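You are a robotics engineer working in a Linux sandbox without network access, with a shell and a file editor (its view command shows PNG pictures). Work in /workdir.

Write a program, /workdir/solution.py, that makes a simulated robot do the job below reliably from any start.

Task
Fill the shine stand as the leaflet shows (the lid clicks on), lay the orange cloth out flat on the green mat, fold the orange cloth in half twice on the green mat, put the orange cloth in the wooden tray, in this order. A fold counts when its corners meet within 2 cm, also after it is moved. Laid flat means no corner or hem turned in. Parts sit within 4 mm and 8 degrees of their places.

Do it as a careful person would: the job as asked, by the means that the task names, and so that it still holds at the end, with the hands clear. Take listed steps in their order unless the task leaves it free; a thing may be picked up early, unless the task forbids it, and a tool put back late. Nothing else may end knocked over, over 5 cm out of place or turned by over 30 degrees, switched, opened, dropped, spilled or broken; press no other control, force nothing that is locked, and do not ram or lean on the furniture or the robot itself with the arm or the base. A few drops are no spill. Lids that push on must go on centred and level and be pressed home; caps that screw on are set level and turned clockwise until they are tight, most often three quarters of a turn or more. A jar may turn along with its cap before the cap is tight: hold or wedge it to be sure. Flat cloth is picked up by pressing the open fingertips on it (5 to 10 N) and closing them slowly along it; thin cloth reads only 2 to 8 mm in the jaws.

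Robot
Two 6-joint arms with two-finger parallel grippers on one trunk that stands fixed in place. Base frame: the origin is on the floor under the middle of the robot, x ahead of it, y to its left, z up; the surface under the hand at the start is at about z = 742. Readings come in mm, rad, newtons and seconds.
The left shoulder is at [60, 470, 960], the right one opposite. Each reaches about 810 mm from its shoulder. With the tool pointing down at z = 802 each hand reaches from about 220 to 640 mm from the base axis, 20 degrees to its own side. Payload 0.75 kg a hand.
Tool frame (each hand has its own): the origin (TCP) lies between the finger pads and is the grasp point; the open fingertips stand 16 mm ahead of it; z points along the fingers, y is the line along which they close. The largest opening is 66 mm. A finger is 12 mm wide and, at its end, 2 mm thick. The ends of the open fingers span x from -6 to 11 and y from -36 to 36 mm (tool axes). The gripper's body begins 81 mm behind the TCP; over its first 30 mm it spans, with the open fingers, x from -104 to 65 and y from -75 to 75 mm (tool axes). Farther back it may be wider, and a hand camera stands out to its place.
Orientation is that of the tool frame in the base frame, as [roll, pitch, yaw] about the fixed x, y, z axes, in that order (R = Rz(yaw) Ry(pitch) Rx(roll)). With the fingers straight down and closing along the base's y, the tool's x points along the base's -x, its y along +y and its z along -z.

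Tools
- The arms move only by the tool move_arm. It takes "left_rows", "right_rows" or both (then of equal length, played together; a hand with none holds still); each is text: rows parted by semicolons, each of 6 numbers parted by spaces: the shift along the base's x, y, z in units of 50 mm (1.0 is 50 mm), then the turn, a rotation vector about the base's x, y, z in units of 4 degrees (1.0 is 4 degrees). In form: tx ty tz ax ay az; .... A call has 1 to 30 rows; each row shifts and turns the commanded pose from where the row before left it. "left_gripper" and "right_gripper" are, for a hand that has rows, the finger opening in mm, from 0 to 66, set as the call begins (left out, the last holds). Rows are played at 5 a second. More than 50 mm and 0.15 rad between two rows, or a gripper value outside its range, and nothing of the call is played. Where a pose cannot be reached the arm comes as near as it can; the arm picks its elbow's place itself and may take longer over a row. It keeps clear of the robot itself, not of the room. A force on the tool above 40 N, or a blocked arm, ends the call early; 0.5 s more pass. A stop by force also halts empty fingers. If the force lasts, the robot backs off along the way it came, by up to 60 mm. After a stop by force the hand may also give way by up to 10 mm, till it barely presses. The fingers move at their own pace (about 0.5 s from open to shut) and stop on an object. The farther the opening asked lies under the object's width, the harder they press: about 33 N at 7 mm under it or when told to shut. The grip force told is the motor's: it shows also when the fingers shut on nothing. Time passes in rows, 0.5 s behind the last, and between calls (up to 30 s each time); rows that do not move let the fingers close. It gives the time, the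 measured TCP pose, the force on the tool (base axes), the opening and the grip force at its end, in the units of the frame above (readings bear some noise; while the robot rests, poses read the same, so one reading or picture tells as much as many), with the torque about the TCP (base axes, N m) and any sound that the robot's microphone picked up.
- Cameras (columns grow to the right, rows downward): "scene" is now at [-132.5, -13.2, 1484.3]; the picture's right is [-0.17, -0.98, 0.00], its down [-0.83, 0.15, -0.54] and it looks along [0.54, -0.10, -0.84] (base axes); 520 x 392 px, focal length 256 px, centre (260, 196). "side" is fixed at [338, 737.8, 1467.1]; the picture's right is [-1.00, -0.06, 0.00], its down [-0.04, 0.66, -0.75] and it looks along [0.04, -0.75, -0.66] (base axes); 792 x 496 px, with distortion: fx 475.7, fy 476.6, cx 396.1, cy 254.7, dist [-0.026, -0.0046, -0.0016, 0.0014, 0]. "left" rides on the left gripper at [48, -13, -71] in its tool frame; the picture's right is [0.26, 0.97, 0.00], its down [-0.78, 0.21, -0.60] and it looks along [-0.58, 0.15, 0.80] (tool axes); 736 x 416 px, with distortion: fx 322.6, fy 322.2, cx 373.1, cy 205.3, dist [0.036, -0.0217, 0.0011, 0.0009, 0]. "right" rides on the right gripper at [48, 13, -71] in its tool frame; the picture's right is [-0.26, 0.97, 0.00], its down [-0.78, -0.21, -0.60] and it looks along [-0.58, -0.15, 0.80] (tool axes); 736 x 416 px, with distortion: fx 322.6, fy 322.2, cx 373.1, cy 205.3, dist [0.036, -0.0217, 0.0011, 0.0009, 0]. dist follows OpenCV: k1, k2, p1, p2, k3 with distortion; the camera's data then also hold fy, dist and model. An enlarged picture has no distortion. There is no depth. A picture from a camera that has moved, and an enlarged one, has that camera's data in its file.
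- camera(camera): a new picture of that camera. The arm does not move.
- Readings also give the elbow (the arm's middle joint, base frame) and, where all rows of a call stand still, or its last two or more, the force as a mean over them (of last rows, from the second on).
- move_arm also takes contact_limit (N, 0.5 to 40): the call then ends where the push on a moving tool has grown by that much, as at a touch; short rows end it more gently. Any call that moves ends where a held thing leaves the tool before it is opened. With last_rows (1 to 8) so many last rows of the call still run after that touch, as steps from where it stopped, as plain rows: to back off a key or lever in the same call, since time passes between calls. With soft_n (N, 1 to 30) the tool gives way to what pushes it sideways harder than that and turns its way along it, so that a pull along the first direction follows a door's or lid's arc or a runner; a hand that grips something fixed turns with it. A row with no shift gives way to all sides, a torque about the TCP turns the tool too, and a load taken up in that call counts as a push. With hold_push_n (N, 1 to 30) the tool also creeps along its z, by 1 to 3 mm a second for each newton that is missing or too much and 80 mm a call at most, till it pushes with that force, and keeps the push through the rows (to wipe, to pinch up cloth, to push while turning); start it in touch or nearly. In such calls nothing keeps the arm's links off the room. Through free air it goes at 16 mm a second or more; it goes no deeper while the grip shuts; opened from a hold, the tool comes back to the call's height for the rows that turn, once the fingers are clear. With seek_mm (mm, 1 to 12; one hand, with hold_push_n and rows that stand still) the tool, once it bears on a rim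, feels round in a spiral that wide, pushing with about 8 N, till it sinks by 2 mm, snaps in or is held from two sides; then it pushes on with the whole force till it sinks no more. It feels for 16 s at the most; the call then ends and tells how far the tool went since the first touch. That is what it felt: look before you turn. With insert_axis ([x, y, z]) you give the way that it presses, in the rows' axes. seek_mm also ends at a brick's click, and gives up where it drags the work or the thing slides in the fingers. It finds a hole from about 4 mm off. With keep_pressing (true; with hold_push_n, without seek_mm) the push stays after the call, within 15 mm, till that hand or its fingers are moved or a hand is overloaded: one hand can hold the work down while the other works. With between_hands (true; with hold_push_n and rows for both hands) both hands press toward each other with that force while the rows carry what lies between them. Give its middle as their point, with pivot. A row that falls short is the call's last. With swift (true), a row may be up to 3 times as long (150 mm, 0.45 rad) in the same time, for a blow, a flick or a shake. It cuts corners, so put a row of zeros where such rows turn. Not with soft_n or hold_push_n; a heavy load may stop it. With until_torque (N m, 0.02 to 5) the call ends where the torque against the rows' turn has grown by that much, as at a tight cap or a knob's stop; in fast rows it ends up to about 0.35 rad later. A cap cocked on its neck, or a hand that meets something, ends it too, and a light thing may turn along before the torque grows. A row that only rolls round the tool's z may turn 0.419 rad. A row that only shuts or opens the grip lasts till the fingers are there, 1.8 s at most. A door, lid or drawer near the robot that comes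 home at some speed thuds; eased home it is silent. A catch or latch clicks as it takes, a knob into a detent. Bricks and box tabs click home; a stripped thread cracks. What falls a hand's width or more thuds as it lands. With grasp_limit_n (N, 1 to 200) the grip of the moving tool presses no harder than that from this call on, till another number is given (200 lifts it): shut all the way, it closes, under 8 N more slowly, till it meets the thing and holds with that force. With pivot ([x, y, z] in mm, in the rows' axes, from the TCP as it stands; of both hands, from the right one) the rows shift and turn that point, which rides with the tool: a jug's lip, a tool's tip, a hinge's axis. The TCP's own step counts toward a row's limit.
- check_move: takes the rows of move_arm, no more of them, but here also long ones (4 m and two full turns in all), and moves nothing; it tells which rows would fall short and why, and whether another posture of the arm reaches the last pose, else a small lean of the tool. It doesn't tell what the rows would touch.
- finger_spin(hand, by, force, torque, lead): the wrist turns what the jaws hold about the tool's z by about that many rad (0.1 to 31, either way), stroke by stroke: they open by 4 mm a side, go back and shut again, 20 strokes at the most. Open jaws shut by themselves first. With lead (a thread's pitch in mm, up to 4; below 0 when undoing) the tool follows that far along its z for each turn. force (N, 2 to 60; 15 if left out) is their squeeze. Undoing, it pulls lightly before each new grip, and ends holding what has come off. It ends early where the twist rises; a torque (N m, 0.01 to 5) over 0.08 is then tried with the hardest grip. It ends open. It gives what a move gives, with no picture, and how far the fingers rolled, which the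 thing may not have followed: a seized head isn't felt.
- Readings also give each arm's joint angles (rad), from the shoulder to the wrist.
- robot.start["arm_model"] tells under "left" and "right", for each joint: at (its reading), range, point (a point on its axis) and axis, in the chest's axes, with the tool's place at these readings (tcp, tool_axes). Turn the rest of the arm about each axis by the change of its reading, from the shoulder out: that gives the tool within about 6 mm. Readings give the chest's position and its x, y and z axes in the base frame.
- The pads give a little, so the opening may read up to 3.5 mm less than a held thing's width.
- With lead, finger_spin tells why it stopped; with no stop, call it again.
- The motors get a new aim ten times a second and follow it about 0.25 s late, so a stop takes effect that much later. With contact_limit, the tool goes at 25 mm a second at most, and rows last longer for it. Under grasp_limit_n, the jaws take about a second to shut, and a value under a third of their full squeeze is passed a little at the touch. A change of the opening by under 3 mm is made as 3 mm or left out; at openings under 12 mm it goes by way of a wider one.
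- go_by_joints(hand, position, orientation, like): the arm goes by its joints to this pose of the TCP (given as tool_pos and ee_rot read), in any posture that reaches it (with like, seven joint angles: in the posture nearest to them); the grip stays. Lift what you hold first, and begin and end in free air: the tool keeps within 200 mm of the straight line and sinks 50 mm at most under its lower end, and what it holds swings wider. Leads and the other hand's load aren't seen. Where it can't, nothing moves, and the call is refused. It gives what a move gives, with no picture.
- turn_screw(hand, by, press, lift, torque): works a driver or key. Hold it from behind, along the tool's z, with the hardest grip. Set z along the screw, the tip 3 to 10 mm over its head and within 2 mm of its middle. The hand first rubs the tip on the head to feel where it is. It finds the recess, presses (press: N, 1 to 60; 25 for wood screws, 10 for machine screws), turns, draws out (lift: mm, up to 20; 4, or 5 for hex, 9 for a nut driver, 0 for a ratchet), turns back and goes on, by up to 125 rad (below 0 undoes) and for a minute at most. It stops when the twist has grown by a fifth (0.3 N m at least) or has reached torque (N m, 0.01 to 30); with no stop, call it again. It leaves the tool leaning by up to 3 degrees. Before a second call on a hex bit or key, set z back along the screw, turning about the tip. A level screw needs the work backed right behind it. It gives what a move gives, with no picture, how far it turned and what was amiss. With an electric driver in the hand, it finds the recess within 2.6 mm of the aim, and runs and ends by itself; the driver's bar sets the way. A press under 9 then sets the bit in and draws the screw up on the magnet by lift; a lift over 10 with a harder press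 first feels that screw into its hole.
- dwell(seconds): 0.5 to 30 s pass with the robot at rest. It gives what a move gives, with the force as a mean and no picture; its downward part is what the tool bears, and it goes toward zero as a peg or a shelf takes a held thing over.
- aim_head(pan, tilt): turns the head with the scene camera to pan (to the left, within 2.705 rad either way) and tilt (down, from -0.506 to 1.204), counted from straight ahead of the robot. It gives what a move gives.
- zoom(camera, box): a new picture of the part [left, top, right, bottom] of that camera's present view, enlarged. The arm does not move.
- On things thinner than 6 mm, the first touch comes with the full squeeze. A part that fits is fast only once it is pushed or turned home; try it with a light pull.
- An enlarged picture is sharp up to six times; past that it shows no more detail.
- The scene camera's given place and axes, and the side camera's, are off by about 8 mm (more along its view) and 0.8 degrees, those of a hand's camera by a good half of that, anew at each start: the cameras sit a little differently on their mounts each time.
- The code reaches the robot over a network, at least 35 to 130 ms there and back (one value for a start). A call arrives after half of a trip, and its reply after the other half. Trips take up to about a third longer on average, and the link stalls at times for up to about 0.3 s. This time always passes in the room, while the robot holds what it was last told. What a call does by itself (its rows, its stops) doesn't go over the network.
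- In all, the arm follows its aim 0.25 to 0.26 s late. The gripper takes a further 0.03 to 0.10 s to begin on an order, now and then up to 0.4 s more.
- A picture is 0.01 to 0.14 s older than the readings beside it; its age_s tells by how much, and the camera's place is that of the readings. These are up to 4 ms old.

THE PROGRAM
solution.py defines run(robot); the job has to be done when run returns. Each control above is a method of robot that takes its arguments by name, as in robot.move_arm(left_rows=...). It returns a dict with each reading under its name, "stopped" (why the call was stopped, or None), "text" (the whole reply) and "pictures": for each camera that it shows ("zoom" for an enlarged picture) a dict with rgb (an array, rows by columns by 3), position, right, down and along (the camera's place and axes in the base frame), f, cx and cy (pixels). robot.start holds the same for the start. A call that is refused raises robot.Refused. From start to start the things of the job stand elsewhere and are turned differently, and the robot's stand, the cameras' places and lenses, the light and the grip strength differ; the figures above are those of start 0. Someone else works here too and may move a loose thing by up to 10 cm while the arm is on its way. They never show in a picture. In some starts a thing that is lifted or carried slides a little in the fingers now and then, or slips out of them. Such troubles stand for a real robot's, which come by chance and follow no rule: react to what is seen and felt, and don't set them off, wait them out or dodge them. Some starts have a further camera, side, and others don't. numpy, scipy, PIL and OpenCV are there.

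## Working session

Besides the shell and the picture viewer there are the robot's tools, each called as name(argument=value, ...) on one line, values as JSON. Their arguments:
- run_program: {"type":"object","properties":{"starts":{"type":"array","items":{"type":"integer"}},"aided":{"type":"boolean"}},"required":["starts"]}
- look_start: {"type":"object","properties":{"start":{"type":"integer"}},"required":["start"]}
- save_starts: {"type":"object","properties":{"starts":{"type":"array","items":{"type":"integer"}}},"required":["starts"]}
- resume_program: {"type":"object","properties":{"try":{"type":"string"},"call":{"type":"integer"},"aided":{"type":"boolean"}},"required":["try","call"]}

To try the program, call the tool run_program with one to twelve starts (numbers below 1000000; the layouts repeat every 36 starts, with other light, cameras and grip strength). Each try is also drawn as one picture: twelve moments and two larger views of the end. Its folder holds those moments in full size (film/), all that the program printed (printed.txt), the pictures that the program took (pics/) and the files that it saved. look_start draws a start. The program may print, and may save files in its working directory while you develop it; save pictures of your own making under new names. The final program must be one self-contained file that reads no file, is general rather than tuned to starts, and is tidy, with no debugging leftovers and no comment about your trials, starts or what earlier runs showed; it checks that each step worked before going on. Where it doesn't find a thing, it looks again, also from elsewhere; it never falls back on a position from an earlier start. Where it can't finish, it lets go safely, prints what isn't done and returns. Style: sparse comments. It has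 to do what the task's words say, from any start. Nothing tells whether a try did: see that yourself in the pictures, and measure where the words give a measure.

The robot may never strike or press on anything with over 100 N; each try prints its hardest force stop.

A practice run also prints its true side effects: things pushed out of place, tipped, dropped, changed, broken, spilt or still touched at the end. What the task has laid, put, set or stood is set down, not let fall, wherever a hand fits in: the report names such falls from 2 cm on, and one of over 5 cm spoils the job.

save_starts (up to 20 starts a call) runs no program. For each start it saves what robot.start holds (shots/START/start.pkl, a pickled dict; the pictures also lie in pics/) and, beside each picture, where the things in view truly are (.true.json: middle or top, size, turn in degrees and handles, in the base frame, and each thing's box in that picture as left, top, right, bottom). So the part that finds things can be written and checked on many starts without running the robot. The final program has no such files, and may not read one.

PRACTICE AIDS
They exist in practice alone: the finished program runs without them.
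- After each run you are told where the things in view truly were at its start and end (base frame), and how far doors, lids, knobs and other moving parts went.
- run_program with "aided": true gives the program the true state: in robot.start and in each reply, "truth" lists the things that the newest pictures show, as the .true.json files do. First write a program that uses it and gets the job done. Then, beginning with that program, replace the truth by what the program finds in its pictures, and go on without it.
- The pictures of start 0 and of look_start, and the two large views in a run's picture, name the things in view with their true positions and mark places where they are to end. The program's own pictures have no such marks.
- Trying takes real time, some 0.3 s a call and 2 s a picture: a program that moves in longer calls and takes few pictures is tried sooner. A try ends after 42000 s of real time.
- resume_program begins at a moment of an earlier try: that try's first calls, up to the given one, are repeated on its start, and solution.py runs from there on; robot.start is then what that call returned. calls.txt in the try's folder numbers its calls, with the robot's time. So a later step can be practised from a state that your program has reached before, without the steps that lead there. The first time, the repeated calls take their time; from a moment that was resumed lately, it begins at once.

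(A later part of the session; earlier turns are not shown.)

```bash
cd /workdir; cat src/core.py
```

```text
import copy

import cv2
import numpy as np
from scipy import ndimage
from scipy.optimize import least_squares
from scipy.spatial.transform import Rotation

# ---------------------------------------------------------------- geometry (mm, rad)

UP = np.array([0.0, 0.0, 1.0])
TOOL_DOWN = np.diag([-1.0, 1.0, -1.0])
POSE_SCALE = np.array([1, 1, 1, 0.003, 0.003, 0.003])
MAT_Z = 742.0
TABLE_Z = MAT_Z - 2


def rot(vector):
    return cv2.Rodrigues(np.asarray(vector, float))[0]


def rotvec(matrix):
    return Rotation.from_matrix(matrix).as_rotvec()


def rot_y(angle):
    c, s = np.cos(angle), np.sin(angle)
    return np.array([[c, 0, s], [0, 1, 0], [-s, 0, c]])


def rot_z(angle):
    c, s = np.cos(angle), np.sin(angle)
    return np.array([[c, -s, 0], [s, c, 0], [0, 0, 1]])


def norm(vector):
    return np.linalg.norm(vector, axis=-1)


def unit(vector):
    vector = np.asarray(vector, float)
    return vector / (norm(vector)[..., None] + 1e-12)


def wrap(angle, period=2 * np.pi):
    return (angle + period / 2) % period - period / 2


def heading(vector):
    return np.arctan2(vector[1], vector[0])


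def towards(angle):
    return np.array([np.cos(angle), np.sin(angle), 0.0])


def at_height(point, z):
    return np.array([point[0], point[1], z], float)


def meet_level(origin, rays, z):
    return origin + rays * ((z - origin[2]) / np.minimum(rays[..., 2], -0.02))[..., None]


def segment(a, b, count):
    """Points along a line, and its direction at each."""
    a, b = np.array(a, float), np.array(b, float)
    steps = (np.arange(count)[:, None] + 0.5) / count
    return a + steps * (b - a), np.tile(unit(b - a), (count, 1))


def join(curves):
    return [np.concatenate(column) for column in zip(*curves)]


def rectangle(centre, half_x, half_y, count, trim=0.0):
    signs = np.array([[1, 1, 0], [-1, 1, 0], [-1, -1, 0], [1, -1, 0]])
    corners = centre + signs * [half_x, half_y, 0]
    return join(segment(a + trim * unit(b - a), b - trim * unit(b - a), count)
                for a, b in zip(corners, np.roll(corners, -1, 0)))


def circle(centre, radius, count):
    a = np.arange(count) * 2 * np.pi / count
    return (centre + radius * np.c_[np.cos(a), np.sin(a), 0 * a],
            np.c_[-np.sin(a), np.cos(a), 0 * a])


def box_distance(points, half, radius):
    """Signed distance in the plane from a rectangle that is grown by radius."""
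    out = np.abs(points[..., :2]) - half
    return norm(np.maximum(out, 0)) + np.minimum(out.max(-1), 0) - radius


class Pose:
    def __init__(self, position, axes=None):
        self.p = np.array(position, float)
        self.R = np.eye(3) if axes is None else axes

    def __matmul__(self, other):
        return Pose(self.apply(other.p), self.R @ other.R)

    def apply(self, points):
        return np.asarray(points, float) @ self.R.T + self.p

    def local(self, points):
        return (np.asarray(points, float) - self.p) @ self.R

    def inverse(self):
        return Pose(-self.p @ self.R, self.R.T)

    def shifted(self, shift):
        return Pose(self.p + shift, self.R)

    def moved(self, twist):
        return Pose(self.p + twist[:3], rot(twist[3:6]) @ self.R)

    def twist_to(self, other):
        return np.r_[other.p - self.p, rotvec(other.R @ self.R.T)]

    @property
    def yaw(self):
        return heading(self.R[:, 1]) - np.pi / 2


class Trouble(Exception):
    """A step that could not be done."""


# ---------------------------------------------------------------- pictures

class View:
    """A picture with the camera that took it."""

    def __init__(self, picture):
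        self.rgb = picture["rgb"]
        u, _, v = np.linalg.svd(np.c_[picture["right"], picture["down"], picture["along"]])
        self.pose = Pose(picture["position"], u @ v)
        self.focal = np.array([picture["f"], picture.get("fy", picture["f"])])
        self.centre = np.array([picture["cx"], picture["cy"]]) - 0.5
        self.dist = np.array(picture.get("dist", np.zeros(5)), float)
        self.size = np.array(self.rgb.shape[1::-1])
        self.hidden = np.zeros(self.rgb.shape[:2], np.uint8)

    def placed(self, pose):
        view = copy.copy(self)
        view.pose = pose
        return view

    def moved(self, twist):
        return self.placed(self.pose.moved(twist))

    def project(self, points):
        local = self.pose.local(points)
        depth = np.maximum(local[..., 2], 1e-3)
        x, y = local[..., 0] / depth, local[..., 1] / depth
        if self.dist.any():
            k1, k2, p1, p2, k3 = self.dist
            r = np.minimum(x * x + y * y, 2.2)
            gain = 1 + r * (k1 + r * (k2 + r * k3))
            a, b = np.clip(x, -2, 2), np.clip(y, -2, 2)
            x = x * gain + 2 * p1 * a * b + p2 * (r + 2 * a * a)
            y = y * gain + p1 * (r + 2 * b * b) + 2 * p2 * a * b
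        return np.stack([x, y], -1) * self.focal + self.centre

    def rays(self, pixels):
        flat = (np.asarray(pixels, float) - self.centre) / self.focal
        if self.dist.any():
            flat = cv2.undistortPoints(flat.reshape(-1, 1, 2), np.eye(3), self.dist).reshape(flat.shape)
        return np.concatenate([flat, np.ones(flat.shape[:-1] + (1,))], -1) @ self.pose.R.T

    def on_level(self, pixels, z):
        return meet_level(self.pose.p, self.rays(pixels), z)

    def inside(self, pixels, margin=0):
        return ((pixels >= margin) & (pixels <= self.size - 1 - margin)).all(-1)

    def scale(self, points):
        """Pixels to the millimetre."""
        return self.focal[0] / np.maximum(self.pose.local(points)[..., 2], 1.0)

    def across(self, points, tangents):
        """Pixels of points on a curve, and the curve's normals in the picture."""
        pixels = self.project(points)
        along = unit(self.project(points + 0.2 * tangents) - pixels)
        return pixels, np.c_[-along[:, 1], along[:, 0]]


def sample(image, pixels):
    shape = pixels.shape[:-1]
    grid = np.clip(pixels, -9999, 9999).reshape(-1, shape[-1], 2).astype(np.float32)
    values = cv2.remap(image, grid[..., 0], grid[..., 1], cv2.INTER_LINEAR, borderMode=cv2.BORDER_REPLICATE)
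    return values.reshape(shape + image.shape[2:])


def blur(image, sigma):
    return cv2.GaussianBlur(image.astype(np.float32), (0, 0), sigma)


def disc(radius):
    return cv2.getStructuringElement(cv2.MORPH_ELLIPSE, (2 * int(radius) + 1,) * 2)


def profiles(image, pixels, normals, offsets, spread=(0,)):
    """The image across a curve at each of its pixels, averaged a little along it."""
    along = np.c_[normals[:, 1], -normals[:, 0]][:, None]
    lines = pixels[:, None] + offsets[:, None] * normals[:, None]
    return np.mean([sample(image, lines + step * along) for step in spread], 0)


def peaks(scores, offsets):
    """Offset and height of the highest peak in each row."""
    best = np.clip(scores.argmax(1), 1, len(offsets) - 2)
    a, b, c = (scores[np.arange(len(scores)), best + k] for k in (-1, 0, 1))
    part = np.clip(0.5 * (a - c) / np.minimum(a - 2 * b + c, -1e-9), -1, 1)
    return offsets[best] + part * (offsets[1] - offsets[0]), np.where((b >= a) & (b >= c), b, 0)


def greenness(rgb):
    smooth = blur(rgb, 0.7) + 6
    red, green, blue = np.moveaxis(smooth, -1, 0)
    return (green - red - 2 * np.maximum(blue - 1.15 * green, 0)) / (green + red)


def largest_blob(mask):
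    count, labels, stats, _ = cv2.connectedComponentsWithStats(mask.astype(np.uint8))
    if count < 2:
        return np.zeros(mask.shape, np.uint8)
    return (labels == 1 + stats[1:, cv2.CC_STAT_AREA].argmax()).astype(np.uint8)


def outline(mask):
    contours = cv2.findContours(mask.astype(np.uint8), cv2.RETR_EXTERNAL, cv2.CHAIN_APPROX_NONE)[0]
    return max(contours, key=cv2.contourArea)[:, 0].astype(float)


def solve(residuals, start, scale, **options):
    """Robust least squares with steps sized by scale."""
    scale = np.asarray(scale, float)

    def jacobian(x):
        here = residuals(x)
        return np.array([(residuals(x + step) - here) / step.sum() for step in np.diag(scale * 0.1)]).T

    options = {"loss": "soft_l1", "max_nfev": 25, "xtol": 1e-4, "ftol": 1e-5, **options}
    return least_squares(residuals, start, jacobian, x_scale=scale, **options)


# ---------------------------------------------------------------- arms

UPPER_ARM, ELBOW_OFFSET, FOREARM, HAND = 305.85, 0.196, 300.0, 200.0
STIFFNESS = np.array([300e3, 300e3, 220e3, 100e3, 100e3, 30e3])  # N mm / rad
FINGERTIP = np.array([3.0, 0.0, 16.0])
# Calibration: joint zeros, camera shift and turn on its mount, shift of the shoulder.
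CALIBRATION_SPREAD = np.array([0.025, 0.01, 0.01, 0.05, 0.04, 0.05, 4, 4, 4, 0.008, 0.008, 0.008, 14, 14, 2.5])


class Arm:
    def __init__(self, side, start):
        self.side = side
        model = start["arm_model"][side]
        self.shoulder = np.round(np.add(model["point"][1], start["chest position"]))
        self.sense = np.sign(model["axis"][0][2])
        self.limits = np.delete(model["range"], 2, 0)
        self.calibration = np.zeros(15)
        # How far each joint's command has to lead it while it turns backward, and forward.
        self.lead = np.array([[-3, -26, -23, -4, -5, -8], [3, -4, 0, 4, 5, 8]]) / 1000
        self.drift = np.zeros(6)
        self.push = np.zeros(3)
        self.read(start)
        self.mount_as_read = self.reading.inverse() @ View(start["pictures"][side]).pose
        self.command = self.reading
        self.aim = self.pose

    def read(self, reply):
        axes = Rotation.from_euler("xyz", reply[self.side + "_ee_rot"]).as_matrix()
        self.reading = Pose(reply[self.side + "_tool_pos"], axes)
        self.cocked = reply[self.side + "_joint angles"][5] < 0  # the wrist is bent back
        self.joints = self.inverse(self.reading)
        self.opening = reply[self.side + "_opening"]
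        self.force = np.array(reply.get(self.side + "_mean force", reply[self.side + "_force"]))

    def chain(self, q):
        """Tool pose, and a point and the direction of each joint's axis."""
        waist = rot_z(self.sense * q[0])
        elbow = self.shoulder + waist @ rot_y(q[1] + ELBOW_OFFSET) @ UP * UPPER_ARM
        forearm = waist @ rot_y(q[1] + q[2]) @ rot_z(self.sense * q[3])
        wrist = elbow + forearm[:, 2] * FOREARM
        axes = forearm @ rot_y(q[4]) @ rot_z(self.sense * q[5])
        points = [self.shoulder, self.shoulder, elbow, wrist, wrist, wrist]
        directions = [self.sense * UP, waist[:, 1], waist[:, 1], self.sense * forearm[:, 2],
                      forearm[:, 1], self.sense * axes[:, 2]]
        return Pose(wrist + axes[:, 2] * HAND, axes), np.array(points), np.array(directions)

    def forward(self, q):
        return self.chain(q)[0]

    def inverse(self, pose):
        wrist = pose.p - pose.R[:, 2] * HAND - self.shoulder
        span = min(norm(wrist), UPPER_ARM + FOREARM - 0.01)
        lift = np.arccos((span ** 2 + UPPER_ARM ** 2 - FOREARM ** 2) / (2 * span * UPPER_ARM))
        bend = np.arccos((span ** 2 - UPPER_ARM ** 2 - FOREARM ** 2) / (2 * UPPER_ARM * FOREARM))
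        q0 = heading(wrist)
        q1 = np.arctan2(norm(wrist[:2]), wrist[2]) - lift - ELBOW_OFFSET
        q2 = bend + ELBOW_OFFSET
        m = (rot_z(q0) @ rot_y(q1 + q2)).T @ pose.R
        q3, q4, q5 = heading(m[:, 2]), np.arccos(np.clip(m[2, 2], -1, 1)), np.arctan2(m[2, 1], -m[2, 0])
        if self.cocked:
            q3, q4, q5 = wrap(q3 + np.pi), -q4, wrap(q5 + np.pi)
        return np.array([self.sense * q0, q1, q2, self.sense * q3, q4, self.sense * q5])

    def true_pose(self, q, calibration):
        return self.forward(q + calibration[:6]).shifted(calibration[12:])

    def mount(self, calibration):
        return self.mount_as_read.moved(calibration[6:12])

    def camera(self, q, calibration):
        return self.true_pose(q, calibration) @ self.mount(calibration)

    @property
    def pose(self):
        return self.true_pose(self.joints, self.calibration)

    def joints_for(self, pose):
        return self.inverse(pose.shifted(-self.calibration[12:])) - self.calibration[:6]

    def reaches(self, pose, margin=12.0):
        wrist = pose.p - pose.R[:, 2] * HAND - self.calibration[12:]
        return norm(wrist - self.shoulder) < UPPER_ARM + FOREARM - margin

    def overreach(self, wrists, ways):
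        """By about how many mm the wrist's places, with the tool along ways, lie beyond easy reach."""
        wrists = wrists - self.shoulder - self.calibration[12:]
        span, out = norm(wrists), unit(wrists * [1, 1, 0])
        lift = np.arccos(np.minimum(span / (UPPER_ARM + FOREARM), 1))
        pitch = np.arccos(wrists[..., 2] / span)
        forearm = out * np.sin(pitch + lift)[..., None] + UP * np.cos(pitch + lift)[..., None]
        bend = np.arccos(np.clip((forearm * ways).sum(-1), -1, 1))
        return np.max([0 * span, span - UPPER_ARM - FOREARM + 17, 200 * (0.2 - bend),
                       150 * (pitch - lift - ELBOW_OFFSET - self.calibration[1] - self.limits[1, 1] + 0.04)], 0)

    def can_take(self, pose):
        q = self.joints_for(pose)
        return (self.reaches(pose) and q[4] > 0.25
                and (q > self.limits[:, 0] + 0.08).all() and (q < self.limits[:, 1] - 0.08).all())

    def outward(self, point):
        return heading(np.asarray(point) - self.shoulder)

    def tool(self, point, yaw, lean=0.0):
        """The tool at point, turned by yaw, its fingers leaning away from the shoulder."""
        out = self.outward(point)
        return Pose(point, rot_z(out) @ rot_y(-lean) @ rot_z(yaw - out) @ TOOL_DOWN)

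    @property
    def home(self):
        return self.tool(self.shoulder + [230, 0, 70], 0.0)

    def eased(self, pose, margin=14.0):
        """The pose, leaning further where the arm would not reach it."""
        lean = rot(0.03 * np.cross(towards(self.outward(pose.p)), UP))
        for _ in range(50):
            if not self.reaches(pose, margin):
                pose = Pose(pose.p, lean @ pose.R)
        return pose

    def easy_tool(self, point, yaw, lean=0.0):
        return self.eased(self.tool(point, yaw, lean), 25)

    def straightened(self, pose, bend):
        """The pose, swung about the fingertips till the wrist is bent by just that much."""
        tip = pose.apply(FINGERTIP)
        line, long = tip - self.shoulder - self.calibration[12:], FOREARM + HAND + FINGERTIP[2]
        steeper = np.arccos((norm(line) ** 2 + long ** 2 - UPPER_ARM ** 2) / (2 * norm(line) * long))
        way = rot((steeper + bend * FOREARM / long) * unit(np.cross(UP, line))) @ unit(line)
        axes = rot(unit(np.cross(pose.R[:, 2], way)) * np.arccos(pose.R[:, 2] @ way)) @ pose.R
        return Pose(tip - axes @ FINGERTIP, axes)

    def give(self, pose):
        """How far each joint yields to a force at the tool."""
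        _, points, directions = self.chain(self.joints_for(pose))
        return np.cross(directions, pose.p - points) / STIFFNESS[:, None]

    def straining(self, pose, force):
        """The pose to aim at so as to push with force while held at pose."""
        return self.true_pose(self.joints_for(pose) + self.give(pose) @ force, self.calibration)

    def row(self, pose, push):
        """The next row, allowing for the sag, friction and give of the joints."""
        q, levers = self.joints_for(pose), self.give(pose)
        change = q - self.joints_for(self.aim) + levers @ (push - self.push)
        self.drift = np.clip(self.drift + change / 0.0015, -1, 1)
        backward, forward = self.lead[0] - [0, 0.02 * (np.sin(q[1]) - 0.2), 0, 0, 0, 0], self.lead[1]
        lead = backward + (forward - backward) * (self.drift + 1) / 2
        twist = self.command.twist_to(self.forward(q + lead + levers @ push))
        twist /= max(1, norm(twist[:3]) / 49.5, norm(twist[3:]) / 0.148)
        self.command, self.aim, self.push = self.command.moved(twist), pose, push
        return " ".join("%.5f" % v for v in np.r_[twist[:3] / 50, np.degrees(twist[3:]) / 4])

    def learn(self):
        """Adapts the leads to what a move in free air fell short by."""
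        miss = np.clip(self.joints_for(self.aim) - self.joints, -0.008, 0.008)
        self.lead += 0.45 * miss * np.array([self.drift < -0.7, self.drift > 0.7])

    def restart(self, command):
        self.aim, self.command, self.push, self.drift = self.pose, command, np.zeros(3), np.zeros(6)

    def line(self, start, goal, count):
        """Poses along a straight line; the tool turns the way that the wrist allows."""
        def split(pose):
            swing = np.cross(-UP, pose.R[:, 2])
            swing = unit(swing) * np.arccos(np.clip(-pose.R[2, 2], -1, 1))
            out = self.outward(pose.p)
            return np.r_[pose.p, swing, out + wrap(Pose(pose.p, rot(-swing) @ pose.R).yaw - out)]

        a, b = split(start), split(goal)
        if abs(wrap(b[6] - a[6])) < 1:
            b[6] = a[6] + wrap(b[6] - a[6])
        count = max(count, int(np.ceil(norm((b - a)[3:]) / 0.125)))
        return [Pose(v[:3], rot(v[3:6]) @ rot_z(v[6]) @ TOOL_DOWN) for v in np.linspace(a, b, count + 1)[1:]]


class Rig:
    """The robot, in a frame in which the mat lies level."""

    def __init__(self, robot):
        self.robot = robot
        self.left, self.right = self.arms = [Arm(side, robot.start) for side in ("left", "right")]
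        self.head = None
        self.reply = robot.start
        self.snaps = 0

    def take(self, reply):
        self.reply = reply
        self.snaps += any(line.startswith("heard") and ("snap" in line or "click" in line)
                          for line in reply["text"].splitlines())
        for arm in self.arms:
            arm.read(reply)
        return reply

    def play(self, paths, grip=None, push=None, free=True, **options):
        """Plays equally long lists of poses; each hand's push (N) goes over to push on the way."""
        count = len(next(iter(paths.values())))
        pushes = {arm: np.linspace(arm.push, np.zeros(3) if push is None else push, count + 1)[1:] for arm in paths}
        for first in range(0, count, 30):
            call = dict(options)
            for arm, poses in paths.items():
                rows = map(arm.row, poses[first:first + 30], pushes[arm][first:first + 30])
                call[arm.side + "_rows"] = ";".join(rows)
                if grip is not None:
                    call[arm.side + "_gripper"] = float(grip[arm] if isinstance(grip, dict) else grip)
            reply = self.take(self.robot.move_arm(**call))
            if reply["stopped"] or "out of reach" in reply["text"]:
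                for arm in paths:
                    self.jump(arm, arm.pose.shifted(2 * UP), arm.cocked)
                return False
        if free and push is None:
            for arm in paths:
                arm.learn()
        return True

    def move(self, routes, step=40.0, rows=1, rest=0, **options):
        """Moves each hand through its list of poses in straight lines, step mm a row."""
        paths = {arm: [arm.aim] for arm in routes}
        for goals in zip(*routes.values()):
            legs = [(arm, paths[arm][-1], goal) for arm, goal in zip(routes, goals)]
            count = max(len(arm.line(a, b, max(rows, int(np.ceil(norm(b.p - a.p) / step))))) for arm, a, b in legs)
            for arm, a, b in legs:
                paths[arm] += arm.line(a, b, count)
        return self.play({arm: path[1:] + path[-1:] * rest for arm, path in paths.items()}, **options)

    def settle(self, goals, tolerance=1.0, tries=4):
        """Corrects the hands in free air until they are at their goals."""
        for _ in range(tries):
            off = [arm for arm, goal in goals.items()
                   if norm(arm.pose.twist_to(goal) * [1, 1, 0.5, 50, 50, 20]) > tolerance]
            if not off:
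                break
            for arm in off:
                arm.aim, arm.drift = arm.pose, np.zeros(6)
            self.move({arm: [goals[arm]] for arm in off}, step=10, rest=1)

    def jump(self, arm, pose, cocked=False):
        """An absolute move, after which the commanded pose is known."""
        arm.cocked = cocked
        q = arm.joints_for(pose) + arm.lead.mean(0)
        command = arm.forward(q)
        try:
            done = not self.take(self.robot.go_by_joints(
                hand=arm.side, position=command.p.tolist(), like=np.insert(q, 2, 0).tolist(),
                orientation=Rotation.from_matrix(command.R).as_euler("xyz").tolist()))["stopped"]
        except self.robot.Refused:
            done = False
            arm.read(self.reply)
        arm.restart(command if done else arm.reading)
        return done

    def jump_near(self, arm, pose, cocked=False):
        shifts = [0, 0, 0], [0, -30, 40], [30, -60, 80], [-40, 0, 100]
        return any(self.jump(arm, pose.shifted(shift), cocked) for shift in shifts)

    def park(self, *arms):
        for arm in arms or self.arms:
            if arm.cocked or abs(arm.joints[3] + arm.joints[5]) > 2.8:
                self.jump_near(arm, arm.home)
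        self.move({arm: [arm.home] for arm in arms or self.arms})

    def head_view(self, point, radius):
        """An enlarged picture from the head that reaches radius mm to each side of point."""
        size = self.head.size
        half = np.minimum(radius * self.head.scale(point) * size / size[0], size / 2)
        centre = np.clip(self.head.project(point), half, size - half)
        box = [float(v) for v in np.r_[centre - half, centre + half]]
        return View(self.robot.zoom(camera="scene", box=box)["pictures"]["zoom"]).placed(self.head.pose)
```

```bash
cd /workdir; cat src/pair.py src/clothvis.py src/main.py src/clear.py src/devlib.py
```

```text
from core import *
from clear import *

# ---------------------------------------------------------------- two hands on one hem

TILTS, ROLLS = np.radians(np.arange(-78, 79, 2.0)), np.radians(np.arange(-78, 79, 2.0))


def lean_costs(arm, tip, frame, side, tilt, roll):
    """For each tilt along the hem, the cost of the best lean across it with which the arm reaches tip."""
    tilts, rolls = np.meshgrid(TILTS, ROLLS, indexing="ij")
    back = np.stack([np.cos(tilts) * np.sin(rolls), np.sin(tilts), np.cos(tilts) * np.cos(rolls)], -1) @ frame.R.T
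    excess = arm.overreach(tip + (HAND + FINGERTIP[2]) * back, -back)
    level = 400 if tip[2] < MAT_Z + 8 else 1
    weights = (1, level) if side % 2 else (level, 1)
    cost = weights[0] * (tilts - tilt) ** 2 + weights[1] * (rolls - roll) ** 2 + 10 * excess
    return cost.min(1), ROLLS[cost.argmin(1)]


def finger_pose(frame, tip, side, tilt, roll):
    """The tool with its fingertips at tip and its bracket turned by side right angles from the frame's x."""
    axes = frame.R @ rot_y(roll) @ rot([-tilt, 0, 0]) @ rot_z(side * np.pi / 2) @ TOOL_DOWN
    return Pose(tip - axes @ FINGERTIP + 6 * abs(axes[2, 0]) * UP, axes)


def hand_at(arm, frame, spot, side, roll=0.0, tilt=0.0):
    tip = frame.apply(spot)
    costs, rolls = lean_costs(arm, tip, frame, side, tilt, roll)
    return finger_pose(frame, tip, side, TILTS[costs.argmin()], rolls[costs.argmin()])


def hands_at(arms, frame, spots, roll=0.0, sides=(1, -1), tilts=(0, 0)):
    """Poses for the hands on the frame's +y and -y side, leaning no more than reach and room ask."""
    tips = frame.apply(spots)
    height = tips[:, 2].min() - MAT_Z
    (first, rolls_a), (second, rolls_b) = (lean_costs(arm, tip, frame, side, tilt, roll)
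                                           for arm, tip, side, tilt in zip(arms, tips, sides, tilts))
    a, b = np.meshgrid(TILTS, TILTS, indexing="ij")
    room = norm(tips[0] - tips[1]) * np.cos((a + b) / 2) + np.where(a > b, 90, 220) * (a - b) - 146
    room -= 45 * (sides[0] == sides[1])
    grazing = np.maximum(np.maximum(a, -b) - 0.55 - height / 150, 0)
    i, j = np.unravel_index((first[:, None] + second + 0.02 * np.maximum(-room, 0) + 50 * grazing).argmin(), a.shape)
    return {arms[0]: finger_pose(frame, tips[0], sides[0], TILTS[i], rolls_a[i]),
            arms[1]: finger_pose(frame, tips[1], sides[1], TILTS[j], rolls_b[j])}
from core import *
from calib import *

# ---------------------------------------------------------------- seeing the cloth

CLOTH_WIDTH, CLOTH_LENGTH = 290.0, 350.0


def chroma(rgb):
    logs = np.log(blur(rgb, 0.8) + 8)
    return logs[..., :2] - logs[..., 1:]


def cloth_mask(view, mat):
    """Orange on the mat, and where it goes on past the mat's edge."""
    pixels = np.stack(np.meshgrid(*map(np.arange, view.size)), -1)
    beyond = np.abs(mat.local(view.on_level(pixels, MAT_Z))[..., :2]).max(-1) - MAT_HALF
    tint = chroma(view.rgb)
    red, light = tint[..., 0], blur(view.rgb[..., 0], 0.8)
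    sure = cv2.erode(largest_blob((beyond < -4) & (red > 0.2) & (tint[..., 1] > 0.25)), disc(3)) > 0
    if sure.sum() < 200:
        return None
    cloth, bright = np.median(red[sure]), np.median(light[sure])
    rim = (beyond > 4) & (beyond < 14) & (light > 0.4 * bright)
    wood = np.percentile(red[rim], 40) if rim.any() else 0.4 * cloth
    green = (beyond < -4) & (red < -0.2)
    dull = np.median(light[green]) if green.any() else 0.3 * bright
    on_mat = (beyond < -1.5) & (red > 0.08) & ((light > (bright + dull) / 2) | (red > 0.6 * cloth))
    off_mat = (beyond < 90) & (red > 0.3 * wood + 0.7 * cloth) & (light > 0.75 * bright)
    mask = cv2.morphologyEx((on_mat | off_mat).astype(np.uint8), cv2.MORPH_OPEN, disc(1))
    labels = cv2.connectedComponents(mask)[1]
    return ndimage.binary_fill_holes(labels == np.bincount(labels[sure & (mask > 0)]).argmax())


def even_outline(view, mask, z):
    """The mask's outline at height z, anticlockwise, a point to the millimetre."""
    points = view.on_level(ndimage.gaussian_filter1d(outline(mask), 0.8, axis=0, mode="wrap"), z)
    if cv2.contourArea(points[:, :2].astype(np.float32), True) < 0:
        points = points[::-1]
    points = np.r_[points, points[:1]]
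    run = np.r_[0, np.cumsum(norm(np.diff(points, axis=0)))]
    return np.stack([np.interp(np.arange(0, run[-1]), run, column) for column in points.T], -1)


class Corner:
    """A corner of an outline, from straight lines fitted to either side of it."""

    def __init__(self, edge, index, span=32):
        self.index = index
        lines, self.kink = [], 0.0
        for side in (-1, 1):
            points = edge[(index + side * np.arange(5, 55)) % len(edge), :2]
            self.kink = max(self.kink, np.ptp(points @ np.linalg.svd(points - points.mean(0))[2][1]))
            points = edge[(index + side * np.arange(6, span)) % len(edge), :2]
            direction = np.linalg.svd(points - points.mean(0))[2][0]
            lines.append((points.mean(0), direction * np.sign(direction @ (points[-1] - points[0]))))
        (a, u), (b, v) = lines
        self.angle = np.arccos(np.clip(u @ v, -1, 1))
        self.inward = heading(u + v)
        meet = a + u * np.linalg.lstsq(np.c_[u, -v], b - a, rcond=None)[0][0]
        self.p = at_height(meet if norm(meet - edge[index, :2]) < 7 else edge[index], MAT_Z)
        self.bluntness = norm(meet - edge[index, :2])


class ClothShape:
    def __init__(self, view, mask, z=MAT_Z + 2):
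        self.view, self.mask = view, mask
        self.edge = edge = even_outline(view, mask, z)
        flat = edge[:, :2].astype(np.float32)
        self.area = cv2.contourArea(flat)
        moments = cv2.moments(flat)
        self.centre = np.array([moments["m10"] / moments["m00"], moments["m01"] / moments["m00"], MAT_Z])
        before, after = unit(edge - np.roll(edge, 16, 0)), unit(np.roll(edge, -16, 0) - edge)
        turn = np.arctan2(np.cross(before, after)[:, 2], (before * after).sum(1))
        sharp = (turn == ndimage.maximum_filter1d(turn, 31, mode="wrap")) & (turn > 0.8)
        self.corners = [Corner(edge, index) for index in np.flatnonzero(sharp)]

    def box(self):
        """The smallest box round the cloth: its pose, turned least from the base's axes, and its sides."""
        centre, size, angle = cv2.minAreaRect(self.edge[:, :2].astype(np.float32))
        yaw = wrap(np.radians(angle), np.pi / 2)
        swapped = abs(np.sin(np.radians(angle) - yaw)) > 0.5
        return Pose(at_height(centre, MAT_Z), rot_z(yaw)), np.array(size[::-1] if swapped else size)

    def corner_toward(self, frame, way):
        return Corner(self.edge, (frame.local(self.edge)[:, :2] @ way).argmax())

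    def extremes(self):
        """The outermost corners: near left, near right, far right, far left."""
        return [self.corner_toward(self.box()[0], way) for way in ((-1, 1), (-1, -1), (1, -1), (1, 1))]

    def edge_at(self, frame, x):
        """The outline's point at x on the frame's +y side."""
        local = frame.local(self.edge)
        return at_height(frame.apply([x, (local[:, 1] - 9 * np.maximum(np.abs(local[:, 0] - x) - 5, 0)).max(), 0]), MAT_Z)

    def sides(self):
        """The lengths of the near, right, far and left side."""
        points = np.array([corner.p for corner in self.extremes()])
        return norm(points - np.roll(points, -1, 0))

    def creases(self, margin):
        """The area of the dark lines that tucks and edges make more than margin inside the outline."""
        scale, light = self.view.scale(self.centre), blur(self.view.rgb[..., 0], 0.7)
        dark = light < 0.7 * cv2.morphologyEx(light, cv2.MORPH_CLOSE, disc(4 * scale))
        return cv2.erode(self.mask.astype(np.uint8), disc(margin * scale))[dark].sum() / scale ** 2

    def measures(self, long, short, leeway):
        """Whether it is about a rectangle of that size."""
        size = np.sort(self.box()[1])
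        return np.abs(size - [short, long]).max() < leeway and self.area > 0.8 * size.prod()

    def is_doubled(self):
        return self.measures(CLOTH_WIDTH + 25, CLOTH_LENGTH / 2 + 13, 28)

    def is_flat(self):
        log('is_flat', I(self.sides()), I([c.kink for c in self.extremes()]), I([c.angle * 57.3 for c in self.extremes()]), int(self.creases(4)), round(self.area / 290 / 350, 3))  # DEV
        return (self.area > 0.97 * CLOTH_WIDTH * CLOTH_LENGTH and self.creases(4) < 15
                and (self.sides() > [CLOTH_WIDTH - 10, CLOTH_LENGTH - 11] * 2).all()
                and all(corner.kink < 6.5 and 1.2 < corner.angle < 1.85 for corner in self.extremes()))

    def is_folded_once(self):
        log('is_folded', I(self.sides()), int(self.creases(4)))  # DEV
        return self.creases(14) < 17 and np.abs(self.sides() - [CLOTH_WIDTH + 6, CLOTH_LENGTH / 2 + 3] * 2).max() < 19

    def still_in(self, view, mat):
        """Whether a new picture, in which the arms may hide much, has the outline in the same place."""
        outward = np.cross(unit(np.roll(self.edge, -6, 0) - np.roll(self.edge, 6, 0)), UP)
        points = np.array([self.edge - 4 * outward, self.edge + 4 * outward])
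        points = points[:, np.abs(mat.local(points[1])[:, :2]).max(1) < MAT_HALF - 3]
        red = sample(chroma(view.rgb), view.project(points))[..., 0] * [[1], [-1]]
        log('still', (red > 0.25).sum(), (red < -0.25).sum())  # DEV
        return (red < -0.25).sum() < 25 + 0.05 * (red > 0.25).sum()


def see_cloth(rig, mat, point=None, radius=330, height=2):
    for _ in range(2):
        view = rig.head_view(mat.p - [25, 0, 0] if point is None else point, radius)
        mask = cloth_mask(view, mat)
        if mask is not None:
            return ClothShape(view, mask, MAT_Z + height)
        point, radius = None, 450
    raise Trouble("the cloth was not found on the mat")


def far_corner(edge, frame, side):
    """An outline's far corner on that side of the frame; midway between those of two layers where both show."""
    local = frame.local(edge)[:, :2] * [1, side]
    near = norm(local - local[local.sum(1).argmax()]) < 24
    return at_height(edge[near][(local[near] @ [[2, 1], [1, 2]]).argmax(0)].mean(0), MAT_Z)


def corner_under_hand(rig, arm, mat, expected):
    """Finds a corner anew that lies below the cloth which the hand holds."""
    view = hand_view(rig, arm)
    cv2.imwrite('v_low%s.png' % arm.side[0], view.rgb[..., ::-1])  # DEV
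    mask = cloth_mask(view, mat)
    edge = np.empty((0, 3)) if mask is None else even_outline(view, mask, MAT_Z + 3)
    below = arm.pose.local(edge)[:, 1] * np.sign(arm.pose.R[2, 1]) < -12
    edge = edge[below & (norm(edge - expected.p) < 55)]
    return Pose(far_corner(edge, expected, 1 if arm is rig.left else -1), expected.R) if len(edge) else expected


def see_cloth_in_tray(rig, tray, earlier):
    """Finds the cloth against the wood by the tint that it had in an earlier picture."""
    view = rig.head_view(tray.p, 260)
    like = (chroma(view.rgb) > 0.72 * np.median(chroma(earlier.view.rgb)[earlier.mask], 0)).all(2)
    mask = largest_blob(cv2.morphologyEx(like.astype(np.uint8), cv2.MORPH_OPEN, disc(3)))
    if mask.sum() < 500:
        return None
    return ClothShape(view, cv2.fillConvexPoly(mask, cv2.convexHull(np.int32(outline(mask))), 1) > 0, MAT_Z + 8)
from fill import *
from cloth import *

# ---------------------------------------------------------------- the job

def get_ready(rig):
    """Finds the mat and calibrates the cameras and the hands on it."""
    for arm in rig.arms:
        rig.jump(arm, arm.home)
    mat = find_mat(rig)
    calibrate_hands(rig, mat)
    rig.park()
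    return recentre(rig, mat)


def run(robot):
    robot = Proxy(robot)  # DEV
    rig = Rig(robot)
    to_do = ["fill the shine stand", "lay the cloth flat and fold it twice", "put the cloth in the tray"]
    try:
        mat = get_ready(rig)
        TM.append(np.array(robot.truth['green mat']['top'])); side_init(rig)  # DEV
        filling = Filling(rig, mat)
        filling.fill()
        to_do.pop(0)
        folding = Folding(rig, mat, filling.solids()[1:])
        folding.fold()
        to_do.pop(0)
        folding.put_away()
        print("The job is done.")
        log('DONE')  # DEV
    except (Trouble, robot.Refused) as trouble:
        print("Stopped: %s. Not done: %s." % (trouble, "; ".join(to_do)))
        log('TROUBLE', trouble)  # DEV
        let_go(rig)
from core import *

# ---------------------------------------------------------------- clearance

class Solid:
    """An upright box with rounded upright edges, from the table to top; a cylinder if half is zero."""

    def __init__(self, pose, half, radius, top):
        self.pose, self.half, self.radius, self.top = pose, np.array(half, float), radius, top

    def distance(self, points):
        side = box_distance(self.pose.local(points), self.half, self.radius)
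        above = points[:, 2] - self.top
        return np.where((side > 0) & (above > 0), np.hypot(side, above), np.maximum(side, above))


def post(point, radius, top):
    return Solid(Pose(point), (0, 0), radius, top)


def block(low, high, pitch=14.0):
    axes = [np.linspace(a, b, int(np.ceil(abs(b - a) / pitch)) + 1) for a, b in zip(low, high)]
    return np.stack(np.meshgrid(*axes), -1).reshape(-1, 3)


HAND_BODY = [block((-38, -76, -112), (32, 76, -78)), block((-110, -24, -160), (-38, 24, -81)),
             block((30, -30, -90), (64, 30, -56)), block((-40, -38, -230), (36, 38, -112), 24)]


def hand_pieces(opening):
    """The hand as convex clouds of points in the tool's frame."""
    finger = np.concatenate([block((-5 - 0.32 * back, opening / 2, 16 - back),
                                   (10 + 0.28 * back, opening / 2 + min(2.5 + 0.57 * back, 42), 16 - back), 7)
                             for back in (0, 4, 9, 16, 25, 36, 49, 64, 80)])
    return [finger, finger * [1, -1, 1]] + HAND_BODY


def hand_points(opening):
    return np.concatenate(hand_pieces(opening))


def hide_arm(view, arm):
    """Marks what the arm covers in a picture from the head."""
    shoulder, elbow, wrist = (block(point - 35, point + 35, 70) + arm.calibration[12:]
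                              for point in arm.chain(arm.joints + arm.calibration[:6])[1][1:4])
    links = [np.r_[shoulder, elbow], np.r_[elbow, wrist]]
    for points in links + [arm.pose.apply(piece) for piece in hand_pieces(arm.opening)]:
        cv2.fillConvexPoly(view.hidden, cv2.convexHull(np.int32(np.clip(view.project(points), -9999, 9999))), 1)


def clearance(pose, solids, points):
    points = pose.apply(points)
    return min([solid.distance(points).min() for solid in solids], default=999.0)
import os,pickle,time,sys
from core import *
np.set_printoptions(precision=1,suppress=True,linewidth=190)
class Proxy:
    "records every call, for offline work"
    def __init__(s,robot): s._r=robot; s.start=robot.start; s.Refused=robot.Refused; s.calls=[]; s.truth={t['name']:t for t in robot.start.get('truth',[])}
    def __getattr__(s,n):
        f=getattr(s._r,n)
        def g(**k):
            try: r=f(**k)
            except s.Refused as e: log('REFUSED',len(s.calls),n,e); raise
            s.calls.append((n,k,r))
            if r.get('pictures'): s.truth.update({t['name']:t for t in r.get('truth',[])})
            if r['stopped']: log('STOPPED',len(s.calls),r['stopped'])
            if not r.get('pictures'):
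                for l in r['text'].split('\n'):
                    if not l.startswith(('t:','left_','right_','left joints','right joints','chest','head pan','stops so far')) and l.strip() and l!=r['stopped']: log('TEXT',len(s.calls),l[:200])
            return r
        return g
_f=None
def log(*a,**k):
    global _f
    if _f is None: _f=open('log.txt','w')
    print(*a,file=_f,flush=True,**k)
def save_state(rig,name,**extra):
    r=rig.robot; rig.robot=None
    pickle.dump((rig,extra),open(name+'.pkl','wb')); rig.robot=r; log('state',name,'at call',len(r.calls))
def load_state(robot,path):
    rig,extra=pickle.load(open(path,'rb')); rig.robot=robot; rig.snaps=0; return rig,extra
def cloth_truth(rig,mat,tag=''):
    v=rig.head_view(mat.p-[25,0,0],310); t=rig.robot.truth['orange cloth']; c=np.array(t['own_corners'])
    log(tag,len(rig.robot.calls),'cloth',(c-at_height(mat.p,0)).astype(int).tolist(),t['lies_open'],t['top_z'],'sides',norm(c-np.roll(c,-1,0)))
    return c
def peek(rig,p,r=150):
    if 'side' not in SIDE: return
    v=SIDE['side']; c=v.project(p); h=r*v.scale(p)*np.array([1,.63])
    rig.robot.zoom(camera='side',box=[float(x) for x in np.r_[c-h,c+h]])
SIDE={}
def side_init(rig):
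    try: SIDE['side']=View(rig.robot.camera(camera='side')['pictures']['side'])
    except Exception as e: log('no side',e)
S6=[1,1,1,57,57,57]
def st(rig,tag,*arms):
    log(tag,len(rig.robot.calls),*['%s %.1f %.1f %.1f F%d %d %d o%.1f'%(a.side[0],*a.aim.twist_to(a.pose)[:3],*a.force.round(),a.opening) for a in arms or rig.arms])
def begin(robot):
    from calib import find_mat,calibrate_hands
    robot=Proxy(robot); rig=Rig(robot); path='/workdir/cache/%d.pkl'%start_no()
    if os.path.exists(path):
        old,ex=pickle.load(open(path,'rb')); mat,tm=ex['mat'],ex['true_mat']; rig.head=old.head
        for a,b in zip(rig.arms,old.arms): a.calibration=b.calibration; a.lead=b.lead
        for arm in rig.arms: rig.jump(arm,arm.home)
        rig.take(robot.aim_head(pan=-0.06,tilt=0.88)); rig.take(robot.dwell(seconds=.5))
        from calib import fit_grid
        rig.head=rig.head.placed(fit_grid(rig.head_view(mat.p-[25,0,0],310),mat,(8,4,2))[0].pose)
    else:
        for arm in rig.arms: rig.jump(arm,arm.home)
        mat=find_mat(rig); tm=np.array(robot.truth['green mat']['top'])
        calibrate_hands(rig,mat); rig.park(); save_state(rig,'cal',mat=mat,true_mat=tm)
    from calib import recentre
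    mat=recentre(rig,mat); side_init(rig); TM.append(tm)
    return rig,mat
TM=[]
def resume(robot,path):
    rig,ex=load_state(Proxy(robot),'/workdir/runs/'+path+'.pkl'); TM.append(ex['true_mat']); side_init(rig); return rig,ex['mat']
def checkpoint(rig,mat,name): save_state(rig,name,mat=mat,true_mat=TM[0])
def start_no(): return int(os.getcwd().split('start')[-1].split('_')[0])
def ctruth(rig,tag=''):
    t=rig.robot.truth.get('orange cloth')
    if not t or not TM: return
    c=np.array(t['own_corners'])-TM[0]
    log(tag,len(rig.robot.calls),'TRUE',c.astype(int).tolist(),t['lies_open'],t['top_z'],'sides',norm(c-np.roll(c,-1,0)))
    return c
NAMES={'wax tin':'small wax tin','tin lid':'blue tin lid','bottle':'white lotion bottle','dauber':'dauber','brush':'red shine brush'}
def ptruth(rig,mat,kind,pose):
    t=rig.robot.truth.get(NAMES[kind.name])
    if not t or not TM: return ''
    return 'TRUE %.1f %.1f %.1f t%d'%(*(mat.apply(np.array(t['centre'])-TM[0])-pose.apply([0,0,kind.height/2])),t['tilt'])
KEPT=[]
def keep(name,*a):
    KEPT.append(name); pickle.dump(a,open('k%02d %s.pkl'%(len(KEPT),name),'wb'))

_play=Rig.play
def _checked(self,paths,**k):
    from clear import hand_points,Solid
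    from scipy.spatial import cKDTree
    P=hand_points(40); B=Solid(Pose([-120,0,0]),(300,700),0,870); n=len(next(iter(paths.values()))); gap=body=stand=999
    for i in list(range(0,n,2))+[n-1]:
        a,b=[(paths[x][i] if x in paths else x.aim).apply(P) for x in self.arms]
        gap=min(gap,cKDTree(a).query(b[::2],distance_upper_bound=60)[0].min()); body=min(body,B.distance(a).min(),B.distance(b).min())
        if VS: stand=min(stand,*[S.distance(np.r_[a,b]).min() for S in VS])
    if gap<1 or body<0 or stand<20: log('TEXT close',len(self.robot.calls),'gap %.0f body %.0f stand %.0f'%(gap,body,stand))
    return _play(self,paths,**k)
Rig.play=_checked
def spread(c,n):
    if c is None: return ''
    d=c[:,None]-c[None]
    if n==1: d=np.array([c[3]-c[0],c[2]-c[1]])
    return 'xy %.0f 3d %.0f'%(norm(d[...,:2]).max(),norm(d).max())+(' %s'%d.astype(int).tolist() if n==1 else '')
def snap(rig,name,point,radius):
    v=rig.head_view(point,radius); cv2.imwrite('v_%s.png'%name,v.rgb[...,::-1]); return v
def sidesnap(rig,name,p,r):
    if 'side' not in SIDE: return
    v=SIDE['side']; c=v.project(p); h=r*v.scale(p)*np.array([1,.63])
    cv2.imwrite('v_%s.png'%name,rig.robot.zoom(camera='side',box=[float(x) for x in np.r_[c-h,c+h]])['pictures']['zoom']['rgb'][...,::-1])

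def true_corners(f): return f.mat.apply(np.array(f.rig.robot.truth['orange cloth']['own_corners'])-TM[0])
def I(v): return str(np.round(v).astype(int).tolist()).replace(' ','')
def note(f,name,shape,F,pts=()):
    cv2.imwrite('v_%s.png'%name,shape.view.rgb[...,::-1]); c=true_corners(f); keep(name,shape.view,f.mat,F,c)
    log('NOTE',name,'FL,FR,NR,NL',I(F.local(c)),'seen',I(F.local(pts)[:,:2]) if len(pts) else '')

VS=[]
def virtual_stand(mat):
    from things import BOTTLE_POCKET,BUSH,TIN_POCKET,SLOT
    from clear import Solid,post
    S=mat@Pose([25.5,325,0])
    VS[:]=[Solid(S,(65,90),0,758),post(S.apply([*BOTTLE_POCKET,0]),16,818),post(S.apply([*BUSH,0]),13,854),post(S.apply([*TIN_POCKET,0]),27,782),Solid(S@Pose([*SLOT,0]),(17,55),0,780)]
def again(f,step,s):
    from cloth import Mishap
    for k in range(3):
        try: return step(s)
        except Mishap as e:
            log('TROUBLE',step.__name__,e)
            if 'pinch' not in str(e) and 'moved' not in str(e): raise
            f.rig.move({a:[a.aim.shifted(-UP*15*(a.opening<15))] for a in f.rig.arms},step=10)
            f.rig.move({a:[a.aim.shifted(UP*110)] for a in f.rig.arms},grip=40,step=15); f.rig.park(); s=f.see()
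    raise Trouble('gave up')

def away(rig):
    "fewer things in view at the end"
    rig.robot.aim_head(pan=-2.6,tilt=-.4)
    if min(a.opening for a in rig.arms)>15: rig.move({a:[a.tool(a.shoulder+[420,0,330],0,1.5)] for a in rig.arms})
Arm.cocked=False

def report(f,step,s):
    name=dict(spread='flat0',flatten='flat',fold_once='fold1',fold_again='fold2',stow='tray').get(step,step); c=true_corners(f)
    note(f,name,s,f.place if name=='fold2' else f.mat)
    if 'flat' in name: log('RESULT flat',f.rig.robot.truth['orange cloth']['lies_open'],I(norm(c-np.roll(c,-1,0))))
    if name=='fold1': log('RESULT f1',spread(c,1))
    if name=='fold2': log('RESULT f2',spread(c,2),I(f.place.local(c)))
    if name=='face': log('RESULT face',spread(c,2))
    if name=='tray': log('RESULT stow',spread(c,2),I(f.mat.local(c)))
    else: checkpoint(f.rig,f.mat,name)
```

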